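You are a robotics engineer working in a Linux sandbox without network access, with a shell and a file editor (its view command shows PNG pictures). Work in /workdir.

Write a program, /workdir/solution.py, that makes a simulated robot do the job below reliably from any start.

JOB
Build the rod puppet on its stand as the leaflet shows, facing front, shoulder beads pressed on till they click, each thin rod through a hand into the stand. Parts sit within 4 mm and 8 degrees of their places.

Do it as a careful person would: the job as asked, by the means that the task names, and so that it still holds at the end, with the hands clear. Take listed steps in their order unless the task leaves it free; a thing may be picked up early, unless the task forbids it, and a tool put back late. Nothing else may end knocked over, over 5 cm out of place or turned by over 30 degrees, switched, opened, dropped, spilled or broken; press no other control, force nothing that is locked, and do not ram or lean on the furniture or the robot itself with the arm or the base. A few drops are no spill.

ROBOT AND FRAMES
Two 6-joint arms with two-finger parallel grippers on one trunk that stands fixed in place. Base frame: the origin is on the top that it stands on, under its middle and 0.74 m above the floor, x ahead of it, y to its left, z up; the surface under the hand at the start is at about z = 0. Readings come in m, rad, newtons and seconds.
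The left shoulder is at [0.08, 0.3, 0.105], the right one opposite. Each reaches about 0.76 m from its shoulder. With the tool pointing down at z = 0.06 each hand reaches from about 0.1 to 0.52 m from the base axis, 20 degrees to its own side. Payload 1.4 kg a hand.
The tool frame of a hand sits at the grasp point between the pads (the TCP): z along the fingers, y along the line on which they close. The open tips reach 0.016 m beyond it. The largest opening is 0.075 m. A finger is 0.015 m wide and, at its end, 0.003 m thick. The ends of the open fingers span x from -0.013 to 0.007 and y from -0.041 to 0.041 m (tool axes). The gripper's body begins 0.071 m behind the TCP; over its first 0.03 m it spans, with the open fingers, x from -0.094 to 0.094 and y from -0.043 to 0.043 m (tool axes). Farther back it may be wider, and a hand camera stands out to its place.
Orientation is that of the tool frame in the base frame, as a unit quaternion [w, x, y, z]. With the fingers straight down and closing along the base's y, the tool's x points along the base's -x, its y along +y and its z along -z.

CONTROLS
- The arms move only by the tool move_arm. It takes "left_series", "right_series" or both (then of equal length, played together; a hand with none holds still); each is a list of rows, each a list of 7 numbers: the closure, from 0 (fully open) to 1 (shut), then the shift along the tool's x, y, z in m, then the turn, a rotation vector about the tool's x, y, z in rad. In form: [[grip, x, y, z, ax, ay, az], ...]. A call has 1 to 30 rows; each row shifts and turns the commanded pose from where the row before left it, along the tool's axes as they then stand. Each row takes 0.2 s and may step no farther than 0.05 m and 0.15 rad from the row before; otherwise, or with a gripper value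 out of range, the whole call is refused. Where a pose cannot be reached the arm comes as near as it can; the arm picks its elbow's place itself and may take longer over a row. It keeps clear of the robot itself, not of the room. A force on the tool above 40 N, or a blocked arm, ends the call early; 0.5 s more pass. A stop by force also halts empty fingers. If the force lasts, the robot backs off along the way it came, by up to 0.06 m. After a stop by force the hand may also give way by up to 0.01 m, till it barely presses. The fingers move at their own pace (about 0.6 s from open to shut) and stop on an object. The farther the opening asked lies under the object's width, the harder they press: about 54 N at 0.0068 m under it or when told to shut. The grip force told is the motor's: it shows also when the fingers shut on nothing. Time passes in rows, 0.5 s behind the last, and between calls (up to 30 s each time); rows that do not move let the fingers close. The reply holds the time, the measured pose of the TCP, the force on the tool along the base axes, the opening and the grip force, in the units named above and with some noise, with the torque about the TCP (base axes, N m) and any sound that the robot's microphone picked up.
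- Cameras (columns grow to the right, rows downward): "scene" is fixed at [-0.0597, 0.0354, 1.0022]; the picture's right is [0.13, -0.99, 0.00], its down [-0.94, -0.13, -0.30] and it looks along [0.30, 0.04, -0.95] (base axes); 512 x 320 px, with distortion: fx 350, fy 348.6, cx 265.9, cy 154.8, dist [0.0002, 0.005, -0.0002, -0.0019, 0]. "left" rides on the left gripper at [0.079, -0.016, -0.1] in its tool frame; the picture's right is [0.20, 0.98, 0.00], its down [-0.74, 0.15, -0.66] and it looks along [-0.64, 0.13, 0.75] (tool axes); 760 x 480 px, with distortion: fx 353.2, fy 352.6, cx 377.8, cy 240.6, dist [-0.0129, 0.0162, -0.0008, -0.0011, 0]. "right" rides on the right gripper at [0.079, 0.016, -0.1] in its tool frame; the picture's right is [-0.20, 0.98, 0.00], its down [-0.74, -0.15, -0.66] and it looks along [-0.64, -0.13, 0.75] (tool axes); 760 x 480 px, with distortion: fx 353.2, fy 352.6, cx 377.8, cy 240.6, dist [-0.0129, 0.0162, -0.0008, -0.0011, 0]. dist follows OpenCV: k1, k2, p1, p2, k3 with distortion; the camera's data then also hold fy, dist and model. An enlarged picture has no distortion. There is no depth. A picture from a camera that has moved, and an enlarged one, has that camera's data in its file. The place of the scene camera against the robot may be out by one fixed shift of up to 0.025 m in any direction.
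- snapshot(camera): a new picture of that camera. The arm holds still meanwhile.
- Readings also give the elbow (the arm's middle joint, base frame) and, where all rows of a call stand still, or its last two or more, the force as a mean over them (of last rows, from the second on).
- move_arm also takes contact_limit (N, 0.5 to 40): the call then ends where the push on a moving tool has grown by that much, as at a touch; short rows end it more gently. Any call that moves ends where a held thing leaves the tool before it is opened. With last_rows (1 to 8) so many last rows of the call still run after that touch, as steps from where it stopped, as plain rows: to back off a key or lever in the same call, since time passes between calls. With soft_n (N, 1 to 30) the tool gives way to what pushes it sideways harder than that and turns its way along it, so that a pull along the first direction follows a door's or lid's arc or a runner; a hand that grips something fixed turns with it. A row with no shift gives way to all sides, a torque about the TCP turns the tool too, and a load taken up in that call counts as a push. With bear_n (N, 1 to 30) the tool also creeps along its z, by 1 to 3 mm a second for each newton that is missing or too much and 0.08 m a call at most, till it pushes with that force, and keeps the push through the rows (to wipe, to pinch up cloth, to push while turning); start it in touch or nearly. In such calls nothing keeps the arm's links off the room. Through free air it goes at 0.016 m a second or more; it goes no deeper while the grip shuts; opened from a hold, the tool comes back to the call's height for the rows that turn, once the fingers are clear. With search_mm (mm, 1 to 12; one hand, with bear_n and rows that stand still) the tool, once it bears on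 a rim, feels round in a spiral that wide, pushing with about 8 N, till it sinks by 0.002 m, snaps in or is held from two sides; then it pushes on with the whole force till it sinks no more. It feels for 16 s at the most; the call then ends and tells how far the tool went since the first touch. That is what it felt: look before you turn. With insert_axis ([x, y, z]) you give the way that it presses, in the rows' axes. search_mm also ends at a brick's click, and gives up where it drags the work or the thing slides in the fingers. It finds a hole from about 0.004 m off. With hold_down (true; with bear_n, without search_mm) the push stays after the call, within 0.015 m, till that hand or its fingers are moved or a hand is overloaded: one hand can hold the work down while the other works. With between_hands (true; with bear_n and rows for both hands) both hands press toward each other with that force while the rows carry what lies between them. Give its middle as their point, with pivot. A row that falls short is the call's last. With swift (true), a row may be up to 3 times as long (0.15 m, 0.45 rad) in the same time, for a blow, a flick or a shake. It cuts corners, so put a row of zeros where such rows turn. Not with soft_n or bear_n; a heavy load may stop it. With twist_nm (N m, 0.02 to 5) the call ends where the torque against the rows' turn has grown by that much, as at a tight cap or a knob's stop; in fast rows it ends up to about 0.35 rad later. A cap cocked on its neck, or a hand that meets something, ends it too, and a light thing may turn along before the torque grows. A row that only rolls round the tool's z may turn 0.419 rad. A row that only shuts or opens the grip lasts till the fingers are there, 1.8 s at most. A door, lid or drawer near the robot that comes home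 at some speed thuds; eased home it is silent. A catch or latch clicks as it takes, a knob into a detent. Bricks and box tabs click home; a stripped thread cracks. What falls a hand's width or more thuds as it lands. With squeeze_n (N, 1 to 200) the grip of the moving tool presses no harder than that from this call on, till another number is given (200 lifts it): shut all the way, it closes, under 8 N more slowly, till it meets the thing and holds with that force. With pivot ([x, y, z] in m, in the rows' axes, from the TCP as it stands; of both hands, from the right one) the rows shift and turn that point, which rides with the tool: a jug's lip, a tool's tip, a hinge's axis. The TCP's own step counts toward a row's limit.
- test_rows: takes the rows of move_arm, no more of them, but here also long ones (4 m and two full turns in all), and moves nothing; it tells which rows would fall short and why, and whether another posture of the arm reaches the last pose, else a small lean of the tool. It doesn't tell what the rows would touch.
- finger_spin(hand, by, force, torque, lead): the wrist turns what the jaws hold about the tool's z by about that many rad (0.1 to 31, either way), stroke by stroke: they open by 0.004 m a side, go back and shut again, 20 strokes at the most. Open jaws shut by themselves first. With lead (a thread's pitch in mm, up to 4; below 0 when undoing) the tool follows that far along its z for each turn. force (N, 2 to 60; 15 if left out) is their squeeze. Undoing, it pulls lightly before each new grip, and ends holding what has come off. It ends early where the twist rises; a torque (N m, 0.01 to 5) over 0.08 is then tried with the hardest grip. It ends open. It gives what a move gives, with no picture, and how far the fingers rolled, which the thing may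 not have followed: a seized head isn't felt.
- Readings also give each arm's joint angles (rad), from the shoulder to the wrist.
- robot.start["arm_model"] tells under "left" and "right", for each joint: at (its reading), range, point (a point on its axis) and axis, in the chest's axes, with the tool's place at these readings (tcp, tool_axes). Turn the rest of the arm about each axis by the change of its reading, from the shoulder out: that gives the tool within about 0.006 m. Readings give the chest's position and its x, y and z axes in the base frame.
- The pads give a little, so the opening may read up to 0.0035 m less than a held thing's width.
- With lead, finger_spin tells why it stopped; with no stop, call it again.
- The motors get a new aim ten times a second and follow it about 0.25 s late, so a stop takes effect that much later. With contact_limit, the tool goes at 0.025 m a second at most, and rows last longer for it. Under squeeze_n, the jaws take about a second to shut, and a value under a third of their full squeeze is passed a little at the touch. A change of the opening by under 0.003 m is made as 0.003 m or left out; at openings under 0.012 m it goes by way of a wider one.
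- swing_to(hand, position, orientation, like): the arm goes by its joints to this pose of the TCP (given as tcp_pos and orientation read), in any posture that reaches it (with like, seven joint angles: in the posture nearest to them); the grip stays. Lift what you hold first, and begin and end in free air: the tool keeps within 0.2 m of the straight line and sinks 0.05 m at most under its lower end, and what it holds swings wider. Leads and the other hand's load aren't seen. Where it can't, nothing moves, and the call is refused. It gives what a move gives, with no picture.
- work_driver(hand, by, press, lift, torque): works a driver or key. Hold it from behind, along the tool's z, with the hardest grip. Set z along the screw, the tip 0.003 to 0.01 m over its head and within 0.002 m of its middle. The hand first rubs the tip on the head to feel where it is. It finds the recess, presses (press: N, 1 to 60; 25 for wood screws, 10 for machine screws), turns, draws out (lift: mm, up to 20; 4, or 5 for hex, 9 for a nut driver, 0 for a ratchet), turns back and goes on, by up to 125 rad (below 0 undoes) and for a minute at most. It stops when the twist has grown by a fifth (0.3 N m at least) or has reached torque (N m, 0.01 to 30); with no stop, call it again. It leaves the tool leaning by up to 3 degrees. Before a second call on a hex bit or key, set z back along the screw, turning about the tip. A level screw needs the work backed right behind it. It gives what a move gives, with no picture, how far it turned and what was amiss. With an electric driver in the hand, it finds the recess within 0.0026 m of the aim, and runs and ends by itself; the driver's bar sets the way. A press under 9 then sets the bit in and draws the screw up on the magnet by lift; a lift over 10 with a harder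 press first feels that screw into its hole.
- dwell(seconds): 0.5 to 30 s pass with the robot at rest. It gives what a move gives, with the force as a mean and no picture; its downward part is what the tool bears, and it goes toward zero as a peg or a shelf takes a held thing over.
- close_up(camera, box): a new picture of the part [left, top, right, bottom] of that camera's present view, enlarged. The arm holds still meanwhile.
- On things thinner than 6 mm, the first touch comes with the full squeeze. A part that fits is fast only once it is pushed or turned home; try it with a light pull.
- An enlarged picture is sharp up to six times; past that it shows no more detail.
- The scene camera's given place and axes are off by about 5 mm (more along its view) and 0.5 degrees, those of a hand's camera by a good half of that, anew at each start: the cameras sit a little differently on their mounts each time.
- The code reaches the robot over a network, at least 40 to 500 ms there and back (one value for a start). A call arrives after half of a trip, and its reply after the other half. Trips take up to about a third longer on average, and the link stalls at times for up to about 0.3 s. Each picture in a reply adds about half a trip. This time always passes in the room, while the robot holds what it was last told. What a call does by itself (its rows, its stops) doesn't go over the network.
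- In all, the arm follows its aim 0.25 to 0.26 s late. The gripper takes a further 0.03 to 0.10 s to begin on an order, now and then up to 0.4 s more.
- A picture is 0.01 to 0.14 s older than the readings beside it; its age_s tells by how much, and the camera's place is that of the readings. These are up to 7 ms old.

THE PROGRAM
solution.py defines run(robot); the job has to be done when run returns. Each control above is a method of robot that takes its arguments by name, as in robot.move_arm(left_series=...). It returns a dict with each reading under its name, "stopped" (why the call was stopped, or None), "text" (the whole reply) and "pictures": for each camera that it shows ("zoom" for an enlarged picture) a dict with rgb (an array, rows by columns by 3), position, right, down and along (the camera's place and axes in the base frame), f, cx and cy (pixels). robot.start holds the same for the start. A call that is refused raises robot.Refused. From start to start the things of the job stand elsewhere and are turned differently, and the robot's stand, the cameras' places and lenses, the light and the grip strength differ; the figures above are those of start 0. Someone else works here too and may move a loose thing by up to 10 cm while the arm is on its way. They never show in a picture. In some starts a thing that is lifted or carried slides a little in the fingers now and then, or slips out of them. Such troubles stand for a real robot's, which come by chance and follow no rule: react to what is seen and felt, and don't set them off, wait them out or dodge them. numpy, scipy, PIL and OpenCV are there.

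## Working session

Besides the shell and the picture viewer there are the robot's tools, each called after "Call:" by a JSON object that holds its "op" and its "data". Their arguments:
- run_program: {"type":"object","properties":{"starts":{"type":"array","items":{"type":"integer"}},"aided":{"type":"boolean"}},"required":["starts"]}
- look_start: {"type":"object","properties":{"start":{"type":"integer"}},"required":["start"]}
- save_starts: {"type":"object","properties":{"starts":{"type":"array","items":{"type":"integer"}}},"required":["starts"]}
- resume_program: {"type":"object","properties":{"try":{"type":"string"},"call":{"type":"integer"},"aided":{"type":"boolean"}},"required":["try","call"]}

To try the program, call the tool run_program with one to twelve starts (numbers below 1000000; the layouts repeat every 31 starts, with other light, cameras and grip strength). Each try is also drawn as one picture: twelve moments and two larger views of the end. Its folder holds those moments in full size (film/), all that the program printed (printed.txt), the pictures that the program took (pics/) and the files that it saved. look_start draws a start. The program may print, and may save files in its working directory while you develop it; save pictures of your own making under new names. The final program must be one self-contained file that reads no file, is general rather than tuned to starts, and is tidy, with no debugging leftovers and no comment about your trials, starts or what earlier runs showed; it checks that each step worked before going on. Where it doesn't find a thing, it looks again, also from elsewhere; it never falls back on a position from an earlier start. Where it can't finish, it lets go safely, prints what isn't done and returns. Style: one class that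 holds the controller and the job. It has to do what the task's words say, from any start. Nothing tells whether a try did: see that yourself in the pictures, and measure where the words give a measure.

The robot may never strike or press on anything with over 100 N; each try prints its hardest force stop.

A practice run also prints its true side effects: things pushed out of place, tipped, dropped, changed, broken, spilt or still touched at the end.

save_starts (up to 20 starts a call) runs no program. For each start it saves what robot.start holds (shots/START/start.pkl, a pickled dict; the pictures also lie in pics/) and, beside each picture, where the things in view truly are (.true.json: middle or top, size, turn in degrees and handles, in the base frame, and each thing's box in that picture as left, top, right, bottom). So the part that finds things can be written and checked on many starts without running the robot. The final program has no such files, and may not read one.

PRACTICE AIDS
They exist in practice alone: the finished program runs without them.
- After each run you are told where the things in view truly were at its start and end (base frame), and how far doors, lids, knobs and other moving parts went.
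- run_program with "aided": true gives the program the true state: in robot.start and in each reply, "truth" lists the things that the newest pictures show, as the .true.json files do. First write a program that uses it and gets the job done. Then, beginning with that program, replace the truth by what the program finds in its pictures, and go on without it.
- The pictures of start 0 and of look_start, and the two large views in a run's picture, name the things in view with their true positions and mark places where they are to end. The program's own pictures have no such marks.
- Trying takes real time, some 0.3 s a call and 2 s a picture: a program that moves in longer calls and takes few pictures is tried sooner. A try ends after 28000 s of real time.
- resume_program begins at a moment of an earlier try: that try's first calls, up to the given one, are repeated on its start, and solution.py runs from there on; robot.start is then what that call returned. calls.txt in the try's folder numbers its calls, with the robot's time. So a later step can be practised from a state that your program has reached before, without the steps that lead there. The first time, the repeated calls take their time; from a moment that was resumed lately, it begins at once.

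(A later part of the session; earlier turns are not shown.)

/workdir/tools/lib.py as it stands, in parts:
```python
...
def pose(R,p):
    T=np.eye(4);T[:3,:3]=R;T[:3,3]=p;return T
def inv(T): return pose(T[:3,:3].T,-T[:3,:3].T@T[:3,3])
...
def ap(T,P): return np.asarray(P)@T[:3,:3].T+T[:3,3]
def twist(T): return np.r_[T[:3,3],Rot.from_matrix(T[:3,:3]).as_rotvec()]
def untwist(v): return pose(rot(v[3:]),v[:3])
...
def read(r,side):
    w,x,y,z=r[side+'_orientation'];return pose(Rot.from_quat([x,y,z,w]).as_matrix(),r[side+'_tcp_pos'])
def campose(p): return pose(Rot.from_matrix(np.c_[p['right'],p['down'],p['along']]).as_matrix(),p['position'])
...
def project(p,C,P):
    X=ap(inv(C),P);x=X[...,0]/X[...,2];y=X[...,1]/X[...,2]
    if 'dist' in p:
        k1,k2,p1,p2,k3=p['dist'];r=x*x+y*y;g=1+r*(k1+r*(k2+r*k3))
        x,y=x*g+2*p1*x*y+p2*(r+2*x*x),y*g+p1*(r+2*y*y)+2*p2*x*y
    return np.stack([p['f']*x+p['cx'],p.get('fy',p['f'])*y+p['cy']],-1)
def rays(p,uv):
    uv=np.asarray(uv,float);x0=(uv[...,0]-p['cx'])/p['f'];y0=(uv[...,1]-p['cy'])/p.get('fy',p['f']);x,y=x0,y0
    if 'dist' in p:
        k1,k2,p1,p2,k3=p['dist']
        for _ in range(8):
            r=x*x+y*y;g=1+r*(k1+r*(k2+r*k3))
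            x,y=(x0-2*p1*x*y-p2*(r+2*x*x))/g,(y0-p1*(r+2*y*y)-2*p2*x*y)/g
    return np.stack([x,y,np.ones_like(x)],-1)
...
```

View /workdir/tmp/a.png

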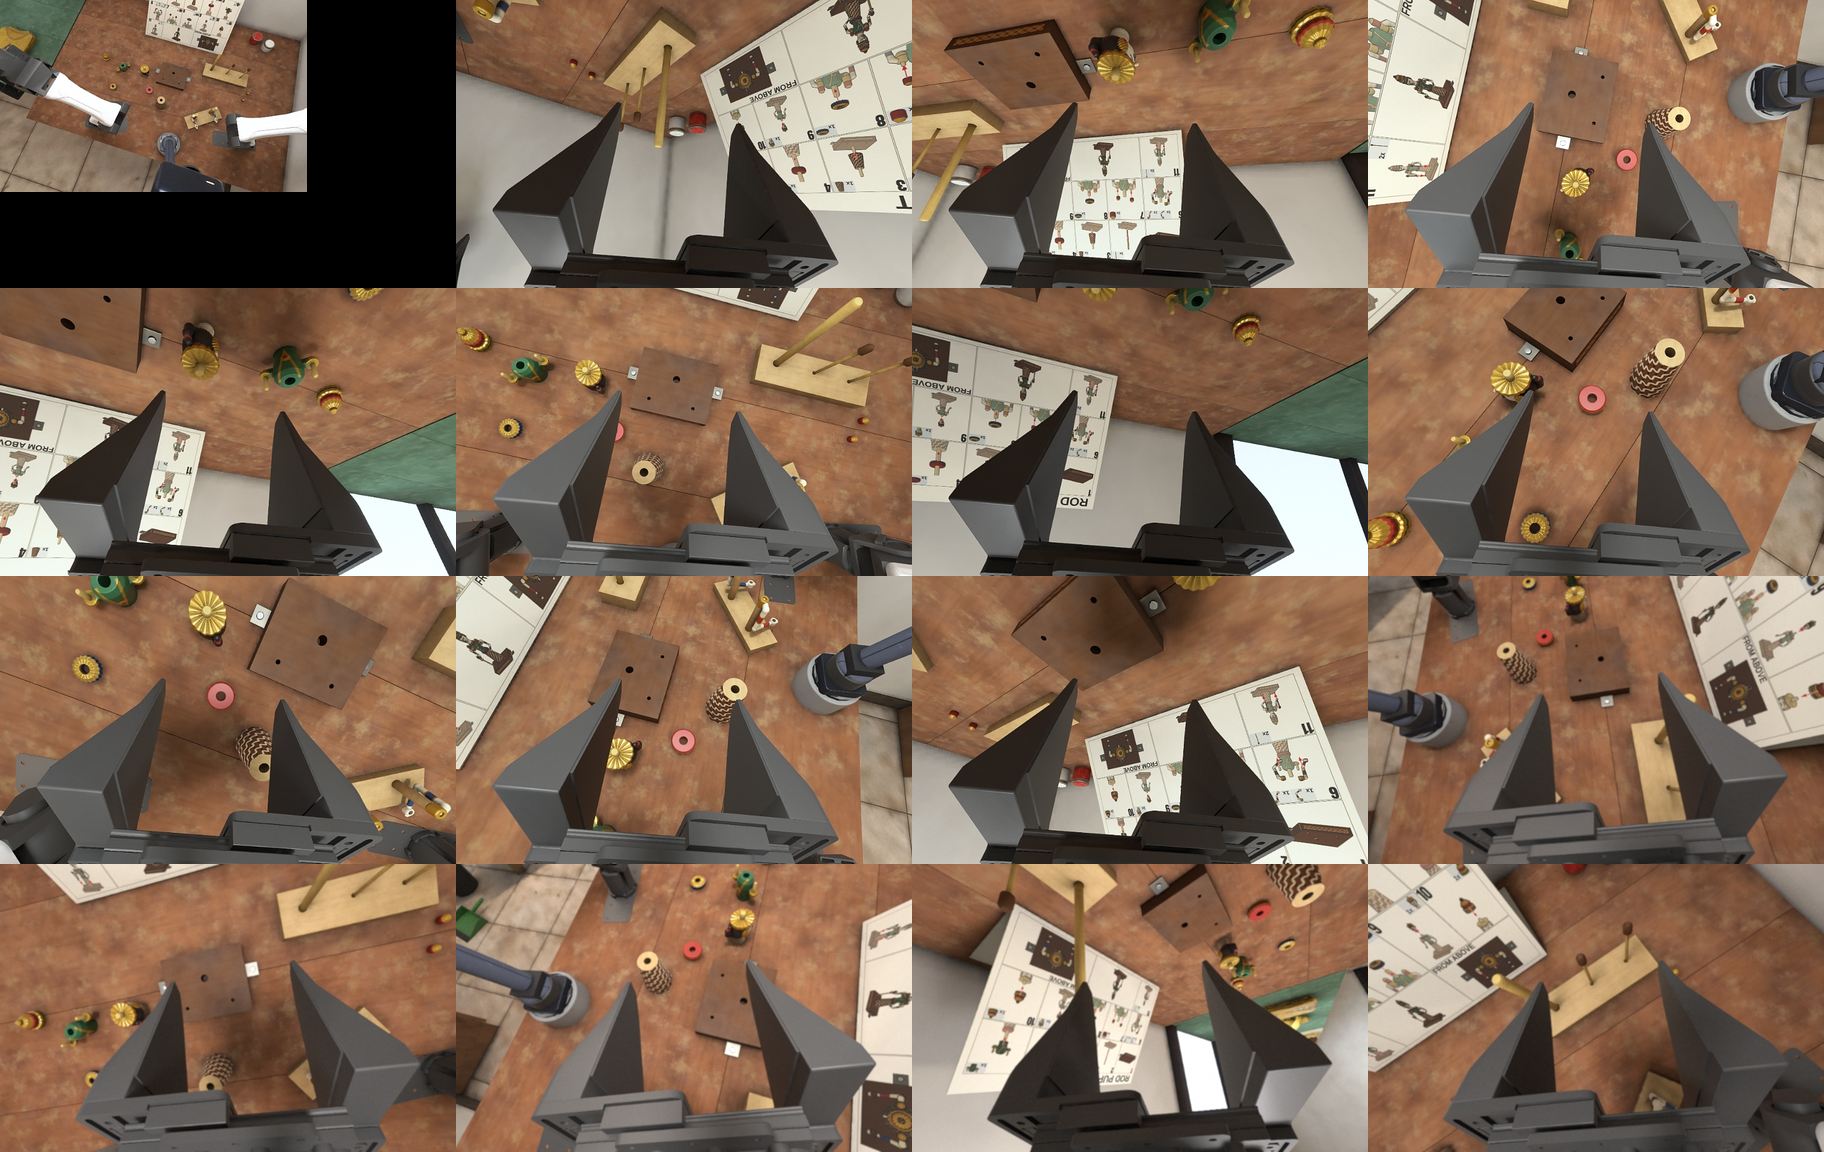

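View /workdir/tmp/b.png

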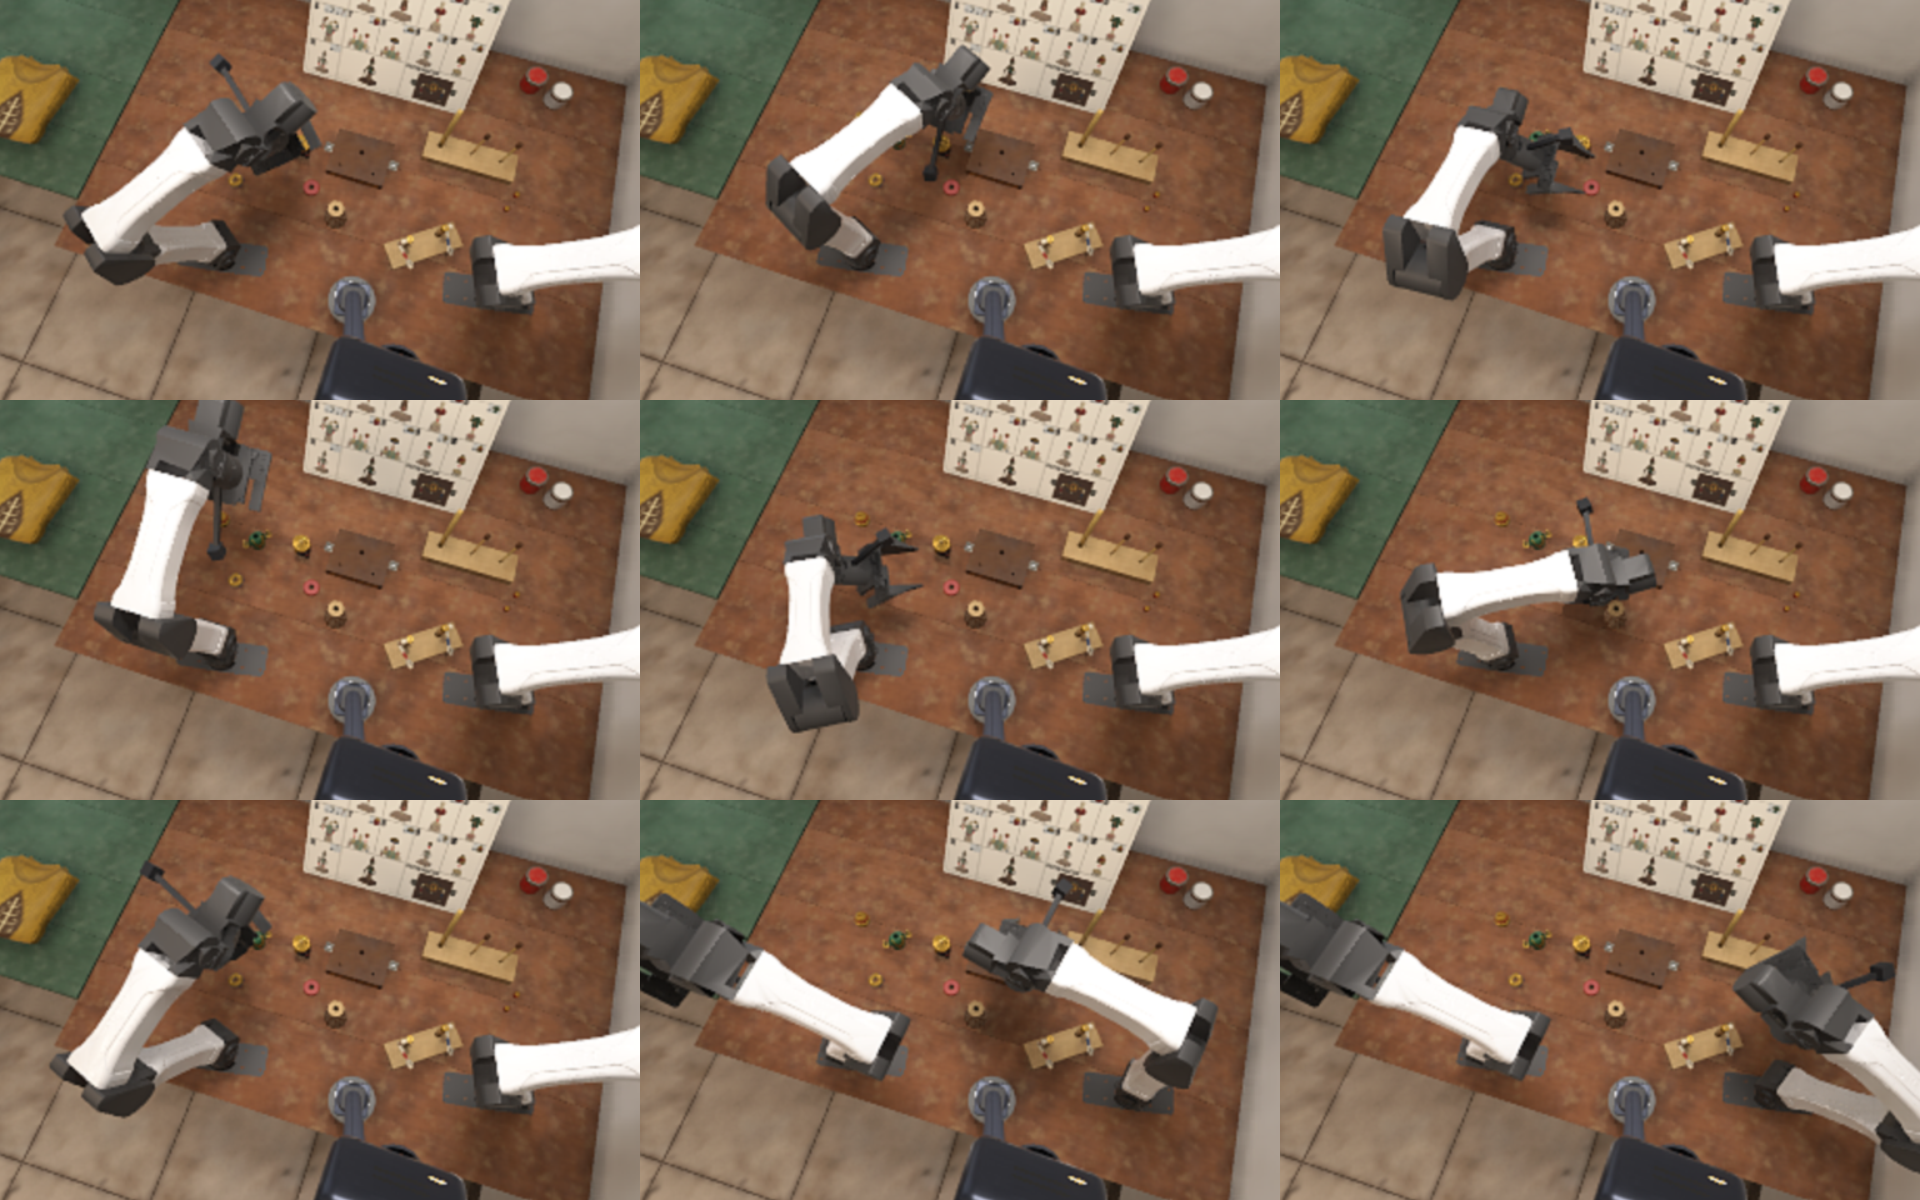

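```bash
cd /workdir; cat > tools/loc.py <<'E'
from lib import *
from scipy.optimize import least_squares
RES=0.001;X0,Y0=-0.15,-0.8;NX,NY=950,1600
GX,GY=np.meshgrid(X0+RES*np.arange(NX),Y0+RES*np.arange(NY),indexing='ij')
def ortho(p,C,mask=None):
    st=5
    G=np.stack(np.meshgrid(X0+RES*(np.arange(0,NX,st)+2),Y0+RES*(np.arange(0,NY,st)+2),[0],indexing='ij'),-1)[:,:,0]
    X=ap(inv(C),G);good=(X[...,2]>0.02)&(np.hypot(X[...,0],X[...,1])<1.6*X[...,2])
    uv=project(p,C,G);uv[~good]=-1e4
    uv=cv2.resize(uv.astype(np.float32),(NY,NX),interpolation=cv2.INTER_LINEAR)
    im=p['rgb'].astype(np.float32)
    m=np.ones(im.shape[:2],np.uint8) if mask is None else mask
    return cv2.remap(cv2.GaussianBlur(im,(0,0),0.7),uv[...,0],uv[...,1],cv2.INTER_LINEAR,borderMode=cv2.BORDER_REPLICATE),cv2.remap(m,uv[...,0],uv[...,1],cv2.INTER_NEAREST)>0
def tex(im,m):
    g=np.log(im[...,1]+8);w=m.astype(np.float32)
    B=lambda s:cv2.GaussianBlur(g*w,(0,0),s)/(cv2.GaussianBlur(w,(0,0),s)+1e-6)
    return np.clip(B(0.8)-B(5),-0.08,0.08)*w
def match(A,ma,B,mb,search,half=16,step=20):
    out=[]
    e=cv2.erode(ma.astype(np.uint8),np.ones((2*half+1,)*2,np.uint8))&cv2.erode(mb.astype(np.uint8),np.ones((2*half+1,)*2,np.uint8))
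    s=half+search
    for i in range(s,NX-s,step):
        for j in range(s,NY-s,step):
            if not e[i,j]: continue
            c=cv2.matchTemplate(B[i-s:i+s+1,j-s:j+s+1],A[i-half:i+half+1,j-half:j+half+1],cv2.TM_CCOEFF_NORMED)
            _,v,_,(b,a)=cv2.minMaxLoc(c)
            if v<0.55 or not(0<a<2*search and 0<b<2*search): continue
            n=c[a-1:a+2,b-1:b+2]
            g=np.array([n[2,1]-n[0,1],n[1,2]-n[1,0]])/2;xy=(n[2,2]+n[0,0]-n[0,2]-n[2,0])/4
            H=np.array([[n[2,1]+n[0,1]-2*v,xy],[xy,n[1,2]+n[1,0]-2*v]])
            if np.linalg.eigvalsh(-H)[0]<0.01: continue
            d=-np.linalg.solve(H,g)
            out.append([i,j,i+a-search+d[0],j+b-search+d[1],v])
    return np.array(out).reshape(-1,5)
W=lambda ij:np.c_[X0+RES*ij[:,0],Y0+RES*ij[:,1],np.zeros(len(ij))]
def woodmask(rgb):
    f=cv2.GaussianBlur(rgb.astype(np.float32),(0,0),1.5)+3
    return ((f[...,0]>1.2*f[...,1])&(f[...,1]>1.0*f[...,2])).astype(np.uint8)
def localize(p,C,M,mm):
    mask=woodmask(p['rgb'])
    for search,tol in((70,6),(10,2),(3,1),(3,1)):
        im,m=ortho(p,C,mask)
        m&=np.hypot(GX-C[0,3],GY-C[1,3])<2.0*C[2,3]
        o=match(tex(im,m),m,M,mm,search)
        if len(o)<8: return None
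        uv=project(p,C,W(o[:,:2]));r=rays(p,uv)[:,:2];P=W(o[:,2:4])
        H,inl=cv2.findHomography(o[:,:2],o[:,2:4],cv2.RANSAC,tol*0.6)
        if H is None: return None
        inl=inl[:,0]>0
        if inl.sum()<8: return None
        r,P=r[inl],P[inl]
        def f(v):
            X=ap(inv(C@untwist(v)),P);return ((X[:,:2]/X[:,2:]-r)*350).ravel()
        s=least_squares(f,np.zeros(6),loss='soft_l1',f_scale=0.3);C=C@untwist(s.x)
    return C,len(P),len(o),np.sqrt(np.mean(s.fun**2)),r,P
def makemap(D):
    acc=np.zeros((NX,NY),np.float32);n=np.zeros((NX,NY),np.float32);col=np.zeros((NX,NY,3),np.float32)
    for tag,s,p,r in D:
        if tag=='map' and 'dist' not in p:
            im,m=ortho(p,campose(p));acc+=tex(im,m);n+=m;col[m]=im[m]
    return acc/np.maximum(n,1),n>0,col
E
cat > tmp/c.py <<'E'
import sys,time;sys.path.insert(0,'tools')
from loc import *
np.set_printoptions(precision=1,suppress=True,linewidth=200)
for st in (0,8,13):
    D=pickle.load(open(f'runs/005_start{st}/data.pkl','rb'))
    M,mm,col=makemap(D)
    if st==0: cv2.imwrite('tmp/a.png',np.clip(M*1500+128,0,255)[::-1,::-1])
    out=[]
    for tag,s,p,r in D:
        if tag=='cal':
            t=time.time();C0=campose(p);o=localize(p,C0,M,mm)
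            if o is None: print(s,'fail');continue
            T=read(r,s);e=twist(inv(T)@o[0]@inv(C0)@T)
            if st==0: print(s,o[1],o[2],round(o[3],2),e[:3]*1000,np.degrees(e[3:]),np.degrees(r['q']),round(time.time()-t,1))
            out.append((s,C0,o,r))
    pickle.dump(out,open(f'tmp/loc{st}.pkl','wb'))
E
python3 tmp/c.py
```

```text
left 102 122 0.12 [-3.2 17.9  1.8] [-0.6  1.3  4.9] [-45.3  17.1  59.5  71.1 -11.6  17.6] 0.6
left 177 200 0.25 [16.  12.   2.6] [0.2 0.3 4.9] [-45.7  -1.8  96.1  81.   19.  104.1] 0.8
left 124 132 0.13 [-9.5 14.4  2.5] [-0.8  0.7  5.3] [-34.9   1.2  74.   74.6   1.2  -2.1] 0.6
left 176 193 0.15 [-10.9  15.3   0.9] [-0.7  0.5  5. ] [-22.2 -11.3 102.7  69.   -1.7   4.9] 0.8
left 178 201 0.25 [15.6 13.4  1.4] [0.2 0.3 4.9] [-38.9  -2.6  96.5  82.2  15.3 104.2] 0.8
left 175 186 0.16 [-12.   10.4   4.6] [-0.8  0.2  5.3] [-35.2  -4.6  98.7  60.6  11.  -22.1] 0.7
left 222 240 0.21 [-0.3 -9.1 -3. ] [-1.  -0.8  4.5] [ -9.9   2.3  89.7  81.3 -43.5 -99.8] 0.9
left 162 189 0.14 [ 1.1 21.  -2.9] [-0.3  1.   4.5] [-34.5   5.4  76.7  82.6 -16.5  46.2] 0.7
left 192 208 0.19 [ 3.8 -9.9  0.4] [-0.8 -0.3  4.7] [ 22.3 -29.2 132.6  76.5 -39.3 -90.1] 0.7
left 214 229 0.17 [-13.9   7.    2.3] [-0.9 -0.1  5. ] [-30.2  -8.1 101.1  72.   10.7 -34.8] 0.7
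left 173 193 0.2 [-1.4 -8.7 -3.1] [-1.  -0.8  4.6] [ -3.9 -22.9 132.   67.9 -49.3 -93.9] 0.8
left 227 254 0.17 [12.2  7.  11.8] [-0.2  0.5  5.2] [-60.9 -20.5 134.9  50.4  49.4 109.6] 0.7
left 362 408 0.17 [10.1  4.7  7.5] [0.2 0.6 5.7] [-82.4   0.2  87.2  84.2  42.8 102.2] 1.0
left 214 216 0.15 [-13.8   8.7   2.7] [-0.5  0.2  5.1] [-8.  -9.8 80.8 82.6  3.3 -6.5] 0.6
left 143 166 0.19 [-8.2 -6.9 -5.8] [-0.9 -1.   4.4] [-22.6  -5.4 111.2  76.5 -28.9 -85.4] 0.6
left 243 256 0.16 [-13.2   7.6   4. ] [-0.7  0.1  5. ] [-25.7 -11.4  92.   74.   13.3 -25.9] 0.6
left 148 167 0.27 [17.2 11.6 -1.1] [0.4 0.3 4.7] [-36.6   4.1  90.9  83.2   4.4 112.6] 0.7
left 158 167 0.17 [-11.1  14.2   1.9] [-0.9  0.6  5.3] [-34.9   5.7  85.3  68.6   2.4  -6.4] 0.6
left 194 217 0.19 [ 2.9 -9.8  1.1] [-0.9 -0.3  4.6] [ 21.1 -34.  141.5  72.9 -52.4 -89.5] 0.7
left 188 199 0.21 [  2.8 -10.8  -0.2] [-0.7 -0.5  4.3] [   5.   -18.8  127.5   59.   -38.4 -109.3] 0.7
left 235 270 0.21 [11.8  1.8  9.5] [0.1 0.4 5.4] [-75.8 -23.  126.7  59.9  43.5 113.1] 0.8
left 174 192 0.22 [14.5  5.2  4.6] [0.3 0.5 5.5] [-62.2 -17.1 114.1  74.   23.3 111.7] 0.7
left 185 210 0.22 [15.3  6.6  6. ] [0.3 0.5 5.2] [-65.4 -10.1 110.   74.8  29.2 100.7] 0.7
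left 175 186 0.13 [-5.6 18.9  0.1] [-0.7  0.8  5.1] [-32.  -11.3 103.9  66.4  -6.5  16.3] 0.6
left 249 274 0.22 [ 0.5 -9.8 -2.6] [-1.1 -0.5  4.7] [  6.2 -12.  121.2  78.2 -59.7 -81.4] 0.7
left 221 234 0.14 [-10.3  11.4   2.6] [-1.   0.1  5.3] [-47.9  -6.9  79.9  84.   13.3 -28.6] 0.7
left 340 380 0.21 [ 6.  -6.6  4.8] [-0.8 -0.1  4.9] [ 38.6 -47.6 143.5  81.1 -62.9 -93.3] 0.9
left 170 187 0.16 [-7.3 19.4 -0.3] [-0.7  0.9  4.8] [-35.3  10.8  82.1  70.9  -4.4  14.9] 0.6
left 258 271 0.24 [14.  16.2  2.9] [-0.2  0.2  5.1] [-28.5 -11.4 101.4  81.6  26.9 108.1] 0.8
right 167 207 0.16 [-12.8  -2.1  -0.6] [-2.1 -1.5 -0.9] [ 19.  -14.5  84.2  84.3  -1.6   3.3] 0.8
right 239 294 0.3 [ 6.9  9.4 -9.6] [-1.4  2.5 -2.2] [ -8.2 -10.8 111.9  75.   57.9  94.6] 1.0
right 173 200 0.15 [-12.1  -1.4   0.7] [-1.9 -0.2 -1. ] [ 37.5   1.6  75.7  78.  -11.1  22.6] 0.7
right 298 368 0.27 [ 9.2  6.9 -6.2] [-0.9  2.9 -1.7] [-25.4 -26.5 117.7  74.3  52.7 108. ] 1.2
right 338 369 0.19 [  1.  -10.3   7.1] [ 0.  -2.9 -0.9] [  67.6    8.7   78.4   85.   -38.1 -102.8] 1.1
right 371 412 0.16 [-2.  -8.6  9.6] [-0.3 -2.9 -1.3] [  79.2    1.9   91.    77.7  -51.2 -101.9] 1.2
right 240 278 0.31 [ 7.4  9.5 -8.2] [-1.3  2.6 -2. ] [-15.3 -13.9 114.6  75.5  54.5  94.6] 1.0
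right 268 309 0.2 [  4.3   9.8 -12.7] [-1.2  1.9 -2. ] [ 17.   -1.7 104.5  68.9  58.1  99.7] 0.9
right 269 317 0.28 [ 8.4  9.5 -8.1] [-1.7  2.9 -1.8] [-26.  -16.3 111.9  82.   52.2  93. ] 1.0
right 242 283 0.2 [ 4.4  6.7 -9.4] [-0.6  2.2 -1.8] [ 20.9 -16.9 103.1  82.3  41.7 107.1] 0.9
right 109 157 0.17 [-12.7 -10.5  -1.6] [-1.3 -2.6 -1.1] [ 22.3  -9.7  86.3  80.9  12.3 -27.1] 0.8
right 375 421 0.17 [-3.7 -7.8  9.1] [ 0.1 -2.9 -1.3] [  75.   -23.2  119.2   67.6  -59.5 -108.9] 1.2
right 162 216 0.14 [-11.5  -6.6  -0.1] [-1.5 -1.2 -1.2] [44.2 -4.8 75.1 81.9 -0.1  0.3] 0.8
right 255 278 0.21 [-3.5 -9.2  6.7] [-0.7 -3.3 -0.6] [ 56.1 -15.1 111.4  85.2 -54.7 -88.1] 0.9
right 118 155 0.13 [-12.5  -9.   -0. ] [-1.5 -1.6 -1.3] [31.9 -2.7 82.1 70.6  5.1 -8.7] 0.7
right 282 320 0.2 [  2.9  10.3 -12.9] [-1.3  1.8 -1.9] [21.8  7.7 89.  80.6 52.1 93.4] 0.9
right 139 202 0.17 [ -9.4 -14.5  -4. ] [-0.6 -2.6 -1.3] [ 34.6  -2.   76.2  84.7  21.8 -43.8] 0.8
right 220 246 0.2 [-4.4 -8.6  7.3] [-0.9 -3.3 -0.6] [ 55.8 -19.4 117.9  85.2 -60.9 -85.8] 0.8
right 185 202 0.26 [ -2.2 -12.1   5.5] [ 0.5 -3.2 -0.6] [  36.   -15.5  110.1   73.9  -49.  -105.1] 0.8
right 244 287 0.2 [ 5.8  7.4 -9.9] [-0.3  1.8 -2.1] [ 16.3  -6.4 101.6  65.2  52.5 114.1] 0.9
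right 292 325 0.17 [-3.3 -9.5 13.3] [-0.  -2.9 -1.5] [  74.4    8.9   90.2   63.8  -61.  -109.4] 1.0
right 246 266 0.2 [ -2.3 -10.6   9.3] [-0.8 -3.3 -0.9] [ 61.1   3.   95.6  82.1 -56.6 -89.2] 0.9
right 284 349 0.19 [ 6.3  6.3 -7.8] [-0.8  2.1 -2.4] [  9.8 -30.8 127.4  69.9  61.1 105.3] 1.0
right 369 419 0.18 [-2.1 -8.8  8.2] [ 0.5 -2.7 -1.2] [  69.6  -21.1  112.7   68.2  -52.  -114.9] 1.2
right 121 173 0.14 [-9.8 -7.2 -0.2] [-1.4 -1.3 -1.3] [ 51.2 -17.4  90.5  76.6   2.4  -4. ] 0.8
right 316 347 0.17 [-0.6 -9.   7.9] [ 0.  -2.9 -1. ] [  70.1   -4.4   97.9   76.4  -44.8 -104.2] 1.1
right 262 308 0.19 [ 5.   7.5 -9. ] [-1.1  2.3 -2.1] [  8.6 -21.7 108.6  85.3  49.9 100.1] 0.9
right 356 402 0.17 [-4.1 -7.4  9.9] [ 0.1 -2.9 -1.4] [  76.6  -23.3  124.6   62.1  -61.4 -108.7] 1.1
right 398 451 0.14 [-5.2 -5.3 11.8] [-1.2 -3.  -1.5] [ 93.6   1.6 101.9  77.9 -59.7 -88.4] 1.3
right 277 318 0.2 [  2.8  10.8 -13.2] [-1.3  1.7 -1.9] [21.2 11.9 82.  84.7 51.8 91.7] 0.9[ WARN:0@1.201] global loadsave.cpp:1063 imwrite_ Unsupported depth image for selected encoder is fallbacked to CV_8U.
```

View /workdir/tmp/a.png

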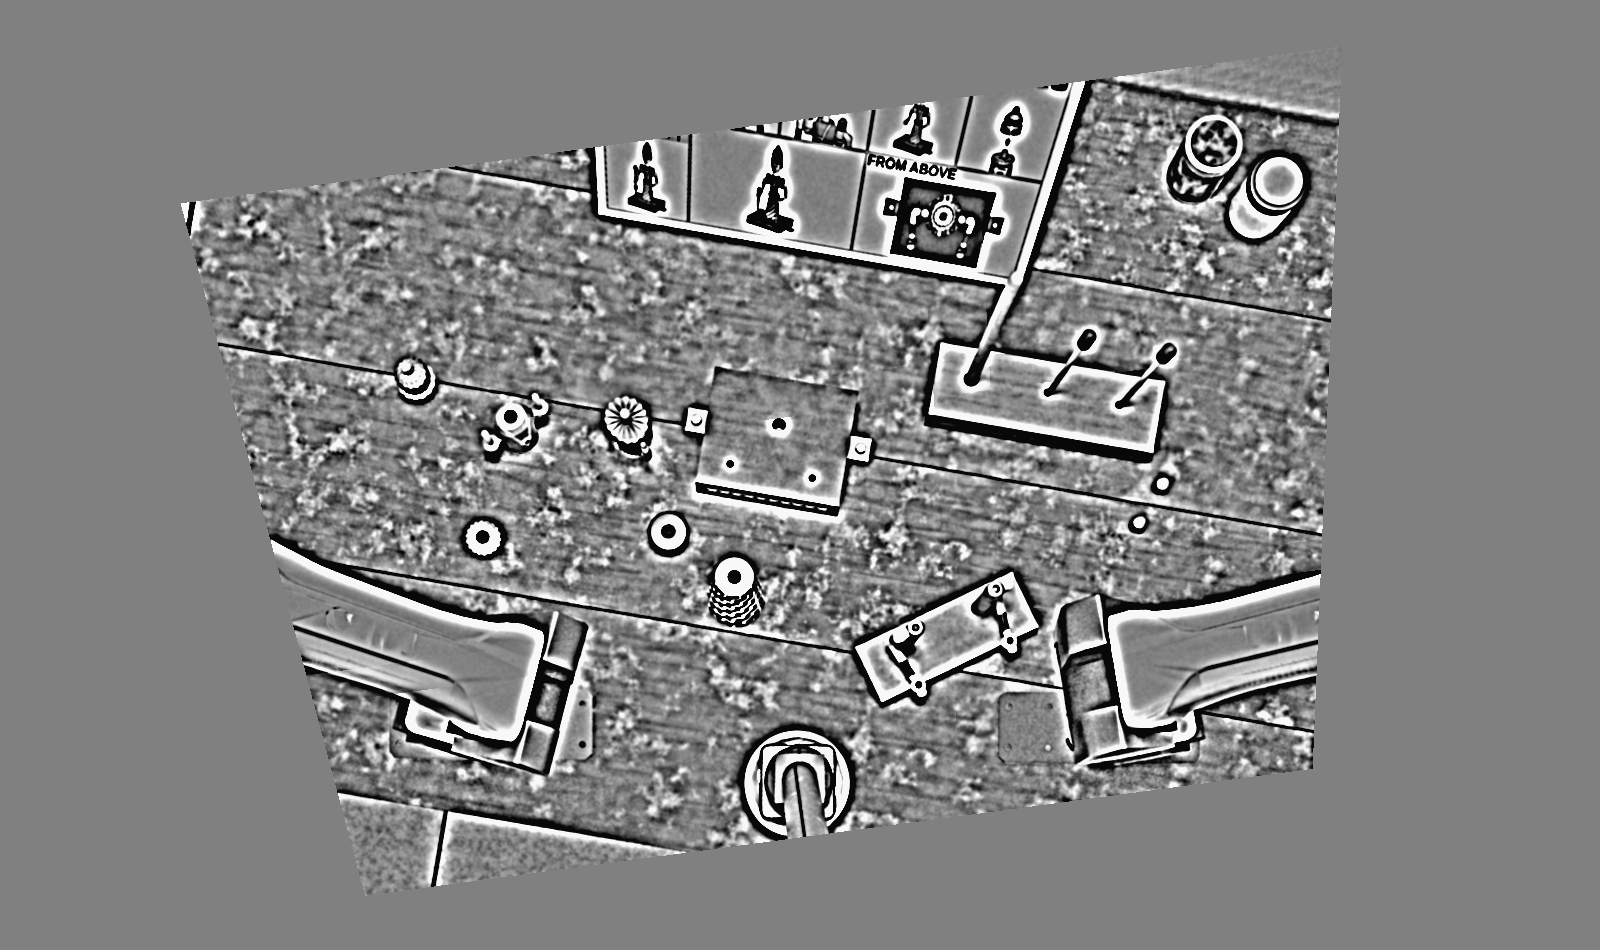

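```bash
cd /workdir; cat > tools/errm.py <<'E'
from loc import *
def camnom(side):
    s=SIDE[side]
    R=np.c_[[s*0.2,0.98,0],[-0.74,s*0.15,-0.66],[-0.64,s*0.13,0.75]]
    return pose(Rot.from_matrix(R).as_matrix(),[0.079,-s*0.016,-0.1])
def grav(side,q):
    def U(q):
        T=fk(side,q);a2=q[1]+q[2]-BEND;a3=q[1]+q[2]+q[3]
        e=L1*np.cos(q[1]);w=e+L2*np.cos(a2)
        return 9.81*(1.2*e/2+0.9*(e+w)/2+0.45*(w+0.05*np.cos(a3)-0.03*np.sin(a3-0))+0.35*(w+L3*np.cos(a3))+0.7*ap(T,[-0.04,0,-0.09])[2])
    return np.array([-(U(q+1e-5*e)-U(q))/1e-5 for e in np.eye(6)])
E
cat > tmp/e.py <<'E'
import sys,time;sys.path.insert(0,'tools')
from errm import *
np.set_printoptions(precision=2,suppress=True,linewidth=200)
for st in (0,8,13):
    D=pickle.load(open(f'runs/005_start{st}/data.pkl','rb'));S0=campose(D[0][2])
    out=pickle.load(open(f'tmp/loc{st}.pkl','rb'))
    X={s:untwist(np.mean([twist(inv(read(r,s))@C0) for ss,C0,o,r in out if ss==s],0)) for s in SIDE}
    # scene tilt from reprojection
    def remap(P,v):
        d=(P-S0[:3,3])@rot([v[0],v[1],0]).T;c=S0[:3,3];return c+d*(-c[2]/d[:,2])[:,None]
    def pnp(o,v):
        P=remap(o[5],v);C=inv(o[0]);rv,t=cv2.solvePnPRefineLM(P,np.ascontiguousarray(o[4])*350,np.diag([350,350,1.]),None,Rot.from_matrix(C[:3,:3]).as_rotvec()[:,None].copy(),C[:3,3:].copy(),(3,50,1e-12))
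        C=pose(rot(rv.ravel()),t.ravel());Y=ap(C,P);return inv(C),((Y[:,:2]/Y[:,2:]-o[4])*350).ravel()
    s=least_squares(lambda v:np.concatenate([pnp(o[2],v)[1] for o in out]),[0.001,0.001],diff_step=0.05,loss='soft_l1',f_scale=0.3)
    print(st,len(out),'tilt',np.degrees(s.x),np.sqrt(np.mean(s.fun**2)))
    Cs=[pnp(o[2],s.x)[0] for o in out]
    Q=[ik(o[0],o[1]@inv(X[o[0]])) for o in out];G=[grav(o[0],q) for o,q in zip(out,Q)]
    pickle.dump((Cs,Q,G,X,[o[0] for o in out],s.x),open(f'tmp/err{st}.pkl','wb'))
    for mode in (0,1,2):
        def f(v):
            e=[]
            for o,C,q,g in zip(out,Cs,Q,G):
                a=v[4:28] if o[0]=='left' else v[28:]
                Cm=fk(o[0],q+a[:6]+(mode>0)*a[12:18]*g+(mode>1)*a[18:24]*np.tanh(g/0.03))@untwist(a[6:12])@X[o[0]]
                Cw=pose(rot([0,0,v[2]]),[v[0],v[1],0])@pose(C[:3,:3],C[:3,3]*(1+v[3]))
                e.append(twist(X[o[0]]@inv(Cm)@Cw@inv(X[o[0]]))*[1000,1000,1000,200,200,200])
            return np.r_[np.ravel(e),v*5]
        s=least_squares(f,np.zeros(52));e=s.fun[:-52].reshape(-1,6)*[1,1,1,.286,.286,.286]
        print(' mode',mode,'rms mm/deg',np.sqrt((e**2).mean(0)),'world',s.x[:4]*1000)
    for a in (s.x[4:28],s.x[28:]): print('   off',np.degrees(a[:6]),'cam',a[6:9]*1000,np.degrees(a[9:12]),'flex',np.degrees(a[12:18]),'lash',np.degrees(a[18:]))
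    if st==0: print(np.c_[e,G][:29])
E
python3 tmp/e.py
```

```text
0 59 tilt [-0.4   0.07] 0.13875446264174568
 mode 0 rms mm/deg [1.01 0.67 0.81 0.19 0.26 0.21] world [-8.44  3.63 15.22 -4.83]
 mode 1 rms mm/deg [0.96 0.62 0.76 0.19 0.25 0.19] world [-8.68  3.63 15.52 -4.98]
 mode 2 rms mm/deg [0.95 0.58 0.76 0.18 0.25 0.18] world [-8.62  3.48 15.53 -5.56]
   off [ 0.4  -0.14 -0.3   0.3   0.53  2.23] cam [ 0.24  3.45 -0.79] [-0.33 -0.02  2.22] flex [ 0.    0.01  0.12  0.22 -0.68  0.02] lash [-0.    0.27 -0.3   0.03  0.17  0.77]
   off [-0.55  0.24 -1.78 -0.43  2.87 -1.23] cam [-2.29 -3.83 -2.15] [ 0.16 -0.43 -1.22] flex [-0.    0.05  0.59 -0.02 -0.13 -0.11] lash [ 0.    0.24 -1.78  0.04  0.16 -3.71]
[[-0.44 -1.37  0.63 -0.17  0.37  0.11 -0.    7.38  4.96  0.64  0.08  0.  ]
 [ 0.74  0.14  0.1   0.1   0.04 -0.26 -0.    4.52  4.77  0.02 -0.19 -0.  ]
 [-0.02 -0.88 -0.6  -0.2  -0.    0.29 -0.    5.11  4.86  0.58 -0.01 -0.  ]
 [-0.2  -0.11 -0.57 -0.04 -0.21  0.03 -0.    3.55  5.06  0.36  0.01 -0.  ]
 [ 0.4  -0.06  0.15  0.07  0.01 -0.24 -0.    4.36  4.73 -0.03 -0.16 -0.  ]
 [-0.4  -0.4  -0.29 -0.09 -0.21  0.21 -0.    4.63  5.25  0.5  -0.08 -0.  ]
 [ 0.91  0.46 -0.37 -0.07 -0.21  0.   -0.    5.11  4.76  0.03  0.37  0.  ]
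 [ 0.21  0.62 -0.59 -0.1   0.18 -0.26 -0.    5.48  4.74  0.25  0.13  0.  ]
 [ 0.58 -0.01  0.11  0.06  0.3   0.01 -0.    0.9   4.71 -0.12  0.35  0.  ]
 [ 0.13  0.22 -0.34 -0.04 -0.18 -0.12 -0.    3.88  4.97  0.22 -0.08 -0.  ]
 [-0.17  0.54  0.17 -0.03 -0.18  0.07 -0.    1.74  4.75 -0.05  0.41  0.  ]
 [-0.02  0.13  2.18 -0.04  0.   -0.01 -0.    2.25  5.01  0.26 -0.39 -0.  ]
 [-2.31  1.1   0.63  0.33  0.08  0.35 -0.    4.74  4.71  0.07 -0.37  0.  ]
 [ 0.34  0.01 -0.85  0.16 -0.25  0.01 -0.    3.34  4.59  0.51 -0.03 -0.  ]
 [-1.01 -0.1  -0.67  0.08 -0.35 -0.28 -0.    3.87  4.65 -0.18  0.27  0.  ]
 [ 0.14  0.18 -0.65  0.09 -0.16 -0.09 -0.    3.45  4.93  0.47 -0.1  -0.  ]
 [ 1.63 -0.41 -0.38  0.15  0.16 -0.38 -0.    5.25  4.7  -0.08 -0.07  0.  ]
 [-0.56 -0.14 -0.34 -0.22 -0.07  0.21 -0.    5.83  5.07  0.36 -0.02 -0.  ]
 [ 0.4  -0.06  0.34  0.02  0.23  0.05 -0.    0.37  4.7  -0.12  0.43  0.  ]
 [-0.14 -0.97 -0.75  0.17  0.11 -0.2  -0.    2.42  4.95  0.15  0.34 -0.  ]
 [-0.87 -0.04  1.43  0.17  0.04  0.16 -0.    2.03  5.13  0.31 -0.36 -0.  ]
 [-0.95  0.58  0.71  0.18  0.16  0.2  -0.    2.6   4.9   0.11 -0.23  0.  ]
 [-0.11 -0.52  1.26  0.32  0.09 -0.02 -0.    3.4   4.83  0.01 -0.27  0.  ]
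 [ 0.17 -0.24 -0.03 -0.13 -0.1   0.15 -0.    3.59  5.11  0.37  0.04 -0.  ]
 [ 0.48  0.11 -0.13 -0.06 -0.1   0.18 -0.    2.87  4.55 -0.26  0.46  0.  ]
 [ 1.53 -0.94 -0.46 -0.23 -0.14  0.22 -0.    3.73  4.61  0.44 -0.1   0.  ]
 [ 0.35  0.46  0.02 -0.09  0.43 -0.05 -0.   -1.04  4.73 -0.03  0.47  0.  ]
 [-0.43  0.78 -0.18 -0.06  0.09 -0.2  -0.    6.48  4.99  0.24  0.04  0.  ]
 [-0.36  0.89 -0.52 -0.34 -0.15 -0.11 -0.    3.25  4.79  0.11 -0.25 -0.  ]]
8 59 tilt [ 0.16 -0.5 ] 0.13767481927985395
 mode 0 rms mm/deg [0.89 0.6  0.65 0.19 0.25 0.19] world [ 6.77  7.47 12.94 -1.47]
 mode 1 rms mm/deg [0.83 0.61 0.63 0.17 0.24 0.18] world [ 6.49  7.42 13.06 -1.67]
 mode 2 rms mm/deg [0.8  0.61 0.65 0.16 0.24 0.17] world [ 6.54  7.28 13.13 -2.17]
   off [ 0.24  0.02 -0.16 -1.78  1.3  -1.22] cam [ 0.62 -5.3  -4.66] [ 0.03 -0.03 -1.21] flex [-0.    0.01  0.11  0.29 -1.03 -0.11] lash [ 0.    0.18 -0.16  0.03  0.18 -3.76]
   off [ 0.42 -0.07 -0.43 -2.99 -0.48  0.97] cam [ 6.24  0.33 -2.29] [-0.12  0.46  0.97] flex [ 0.    0.06  0.17  0.07  0.3  -0.27] lash [-0.   -0.07 -0.43  0.07  0.03 -8.93]
13 59 tilt [ 0.3  -0.03] 0.14673407744814643
 mode 0 rms mm/deg [0.9  0.65 0.72 0.19 0.28 0.23] world [-18.31  -8.62  22.82   5.55]
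 mode 1 rms mm/deg [0.89 0.61 0.72 0.19 0.27 0.21] world [-18.47  -8.63  23.26   5.38]
 mode 2 rms mm/deg [0.88 0.57 0.71 0.18 0.26 0.21] world [-18.4   -8.81  23.3    4.75]
   off [ 1.04 -0.23 -0.13  2.17  1.31 -1.04] cam [ 1.82  0.2  -0.61] [-0.13  0.16 -1.04] flex [ 0.    0.    0.1   0.24 -0.86  0.04] lash [-0.    0.3  -0.13  0.05  0.18  1.43]
   off [ 1.79  0.28 -1.64 -0.18 -1.68 -1.7 ] cam [ 5.86  0.31 -4.55] [ 0.03  0.32 -1.7 ] flex [ 0.    0.03  0.49 -0.19 -0.12 -0.19] lash [-0.    0.28 -1.64  0.07  0.09 -6.23]
```

```bash
cd /workdir; cat > tmp/e2.py <<'E'
import sys,time;sys.path.insert(0,'tools')
from errm import *
np.set_printoptions(precision=2,suppress=True,linewidth=200)
for st in (0,8,13):
    Cs,Q,G,X,S,_=pickle.load(open(f'tmp/err{st}.pkl','rb'))
    for mode in ('gain','base','gtool','dir'):
        n=21
        def f(v):
            e=[]
            for s,C,q,g in zip(S,Cs,Q,G):
                a=v[4:4+n] if s=='left' else v[4+n:]
                x=a[12:];dq=a[:6].copy();B=np.eye(4);E=np.eye(4)
                if mode=='gain': dq+=x[:6]*(q-np.mean(Q,0))
                if mode=='base': B=pose(np.eye(3),[.06,.3*SIDE[s],0])@untwist(x[:6])@pose(np.eye(3),[-.06,-.3*SIDE[s],0])
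                T=fk(s,q+dq)
                if mode=='gtool': gt=T[2,:3];E=pose(np.eye(3),[-.044,0,-.13])@untwist(np.r_[0,0,0,x.reshape(3,3)@gt])@pose(np.eye(3),[.044,0,.13])
                if mode=='dir': T=fk(s,q+dq+np.r_[x[0]*np.sin(q[0]),x[1]*np.sin(q[1]),x[2]*np.cos(q[2]),x[3]*np.cos(q[3])+x[8]*np.tanh(g[3]/.1),x[4]*np.sin(q[4])+x[5]*np.cos(q[4]),x[6]*np.sin(q[5])+x[7]*np.cos(q[5])])
                Cm=B@T@E@untwist(a[6:12])@X[s]
                Cw=pose(rot([0,0,v[2]]),[v[0],v[1],0])@pose(C[:3,:3],C[:3,3]*(1+v[3]))
                e.append(twist(X[s]@inv(Cm)@Cw@inv(X[s]))*[1000,1000,1000,200,200,200])
            return np.r_[np.ravel(e),v*5]
        s=least_squares(f,np.zeros(4+2*n));e=s.fun[:-4-2*n].reshape(-1,6)*[1,1,1,.286,.286,.286]
        print(st,mode,'rms mm/deg',np.sqrt((e**2).mean(0)),'world',s.x[:4]*1000)
        for a in (s.x[4:4+n],s.x[4+n:]): print('      ',np.degrees(a[12:]),'cam',a[6:9]*1000,np.degrees(a[9:12]))
E
python3 tmp/e2.py
```

```text
0 gain rms mm/deg [0.97 0.63 0.74 0.19 0.26 0.18] world [-9.36  3.59 14.62 -2.92]
       [ 0.1   0.42  0.23 -0.03 -0.01 -0.06  0.   -0.    0.  ] cam [ 0.9   3.33 -1.11] [-0.35  0.07  2.3 ]
       [ 0.24  0.7   0.51 -0.63 -0.1  -0.08  0.    0.    0.  ] cam [-1.76 -3.79 -2.13] [ 0.18 -0.41 -1.23]
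0 base rms mm/deg [0.39 0.42 0.36 0.1  0.12 0.14] world [ -7.81   2.8    8.2  -13.57]
       [ 0.27 -0.06 -0.25  0.39 -0.56 -0.03 -0.   -0.   -0.  ] cam [-0.13  3.93 -1.21] [-0.37 -0.02  2.11]
       [ 0.18 -0.1  -0.23 -0.43 -0.86 -0.4   0.    0.    0.  ] cam [-3.03 -4.32 -3.27] [ 0.18 -0.7  -0.97]
0 gtool rms mm/deg [0.88 0.63 0.88 0.17 0.26 0.18] world [-8.78  3.53 15.3  -6.71]
       [ 0.27  0.73  0.07 -0.51 -4.37  0.99 -0.31 -1.25  1.78] cam [ 2.59  4.06 -1.88] [-0.26  0.94  2.95]
       [-0.45 -1.95  0.29 -0.09 -1.71  0.07  0.15  2.13 -0.72] cam [-2.24 -5.05 -2.46] [ 0.54 -0.38 -1.47]
0 dir rms mm/deg [0.87 0.63 0.75 0.17 0.26 0.18] world [-9.51  3.51 13.65 -3.7 ]
       [ 0.01  0.47 -0.3  -0.22 -0.11  0.85 -0.05  0.04  0.11] cam [ 0.81  3.26 -1.14] [-0.28  0.04  2.23]
       [ 0.4   0.84 -0.58  0.36 -0.01 -0.69 -0.17  0.04  0.06] cam [-1.89 -3.66 -2.29] [ 0.08 -0.49 -1.2 ]
8 gain rms mm/deg [0.77 0.54 0.67 0.18 0.23 0.13] world [ 5.23  7.41 14.11 -0.27]
       [ 0.29  0.09 -0.21 -0.41  0.26 -0.02 -0.    0.    0.  ] cam [ 0.82 -5.23 -5.07] [ 0.02 -0.01 -1.2 ]
       [ 0.27  0.4  -0.08 -0.55 -0.13  0.01  0.    0.    0.  ] cam [ 6.12  0.35 -1.82] [-0.14  0.44  0.97]
8 base rms mm/deg [0.37 0.29 0.31 0.14 0.12 0.12] world [ 1.88  5.12  4.81 -3.83]
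       [ 0.11 -0.02 -0.14  0.33 -0.83 -0.22 -0.   -0.    0.  ] cam [ 0.72 -4.64 -4.67] [ 0.02 -0.03 -1.4 ]
       [-0.22 -0.28 -0.19 -0.29 -0.59  0.06  0.    0.    0.  ] cam [ 5.61 -0.01 -2.15] [-0.17  0.22  1.16]
8 gtool rms mm/deg [0.82 0.52 0.65 0.15 0.22 0.16] world [ 6.46  7.1  14.4  -2.82]
       [-0.01 -4.37  0.52 -0.08 -4.64  1.27 -0.16  1.33  1.4 ] cam [ 3.59 -5.89 -6.11] [ 0.57  1.2  -0.67]
       [-0.63 -5.02  0.92 -0.12 -8.95  0.51  0.02 -2.29 -0.03] cam [ 6.51 -1.81 -2.45] [0.81 0.62 0.92]
8 dir rms mm/deg [0.71 0.5  0.64 0.16 0.23 0.15] world [ 5.22  7.26 13.92 -0.87]
       [0.28 0.1  0.23 0.41 0.12 1.14 0.01 0.03 0.02] cam [ 0.79 -5.34 -5.12] [ 0.11 -0.   -1.25]
       [ 0.39  0.47  0.04  0.32 -0.1  -0.09  0.01  0.06  0.06] cam [ 6.05  0.3  -1.9 ] [-0.14  0.41  0.97]
13 gain rms mm/deg [0.86 0.55 0.62 0.19 0.27 0.2 ] world [-19.05  -8.66  22.07   7.89]
       [ 0.08  0.49  0.41  0.17 -0.01 -0.07  0.   -0.   -0.  ] cam [ 2.77 -0.01 -0.97] [-0.17  0.29 -0.92]
       [ 0.21  0.69  0.64 -0.25 -0.02  0.04  0.    0.    0.  ] cam [ 6.5   0.42 -4.56] [ 0.04  0.34 -1.71]
13 base rms mm/deg [0.32 0.4  0.3  0.12 0.12 0.14] world [-14.19  -4.66  -0.18  -5.69]
       [ 0.68  0.04 -0.29  0.27 -0.51 -0.11  0.   -0.    0.  ] cam [ 1.28  0.64 -0.98] [-0.19  0.19 -1.06]
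       [ 0.13  0.23 -0.34 -0.1  -1.09  0.27  0.    0.    0.  ] cam [ 4.43 -0.13 -4.92] [ 0.07 -0.03 -1.5 ]
13 gtool rms mm/deg [0.75 0.66 0.78 0.16 0.26 0.19] world [-18.7   -8.89  23.17   2.97]
       [ 0.64 -0.56 -0.57 -0.34 -4.64  1.22 -0.16 -0.3   1.91] cam [ 4.75  2.42 -2.01] [-0.73  1.37 -0.28]
       [-0.22 -5.29  0.64  0.16 -1.62  0.31  0.16 -0.03 -1.03] cam [ 5.94 -1.35 -4.94] [ 0.56  0.41 -2.02]
13 dir rms mm/deg [0.77 0.53 0.61 0.17 0.27 0.19] world [-18.96  -8.74  21.34   6.62]
       [-0.01  0.57 -0.55 -0.65 -0.05  0.71 -0.08 -0.04  0.19] cam [ 2.6  -0.   -0.91] [-0.11  0.25 -0.98]
       [ 0.27  0.76 -0.68 -0.15  0.08 -0.59  0.09  0.12  0.11] cam [ 6.27  0.51 -4.69] [-0.04  0.26 -1.69]
```

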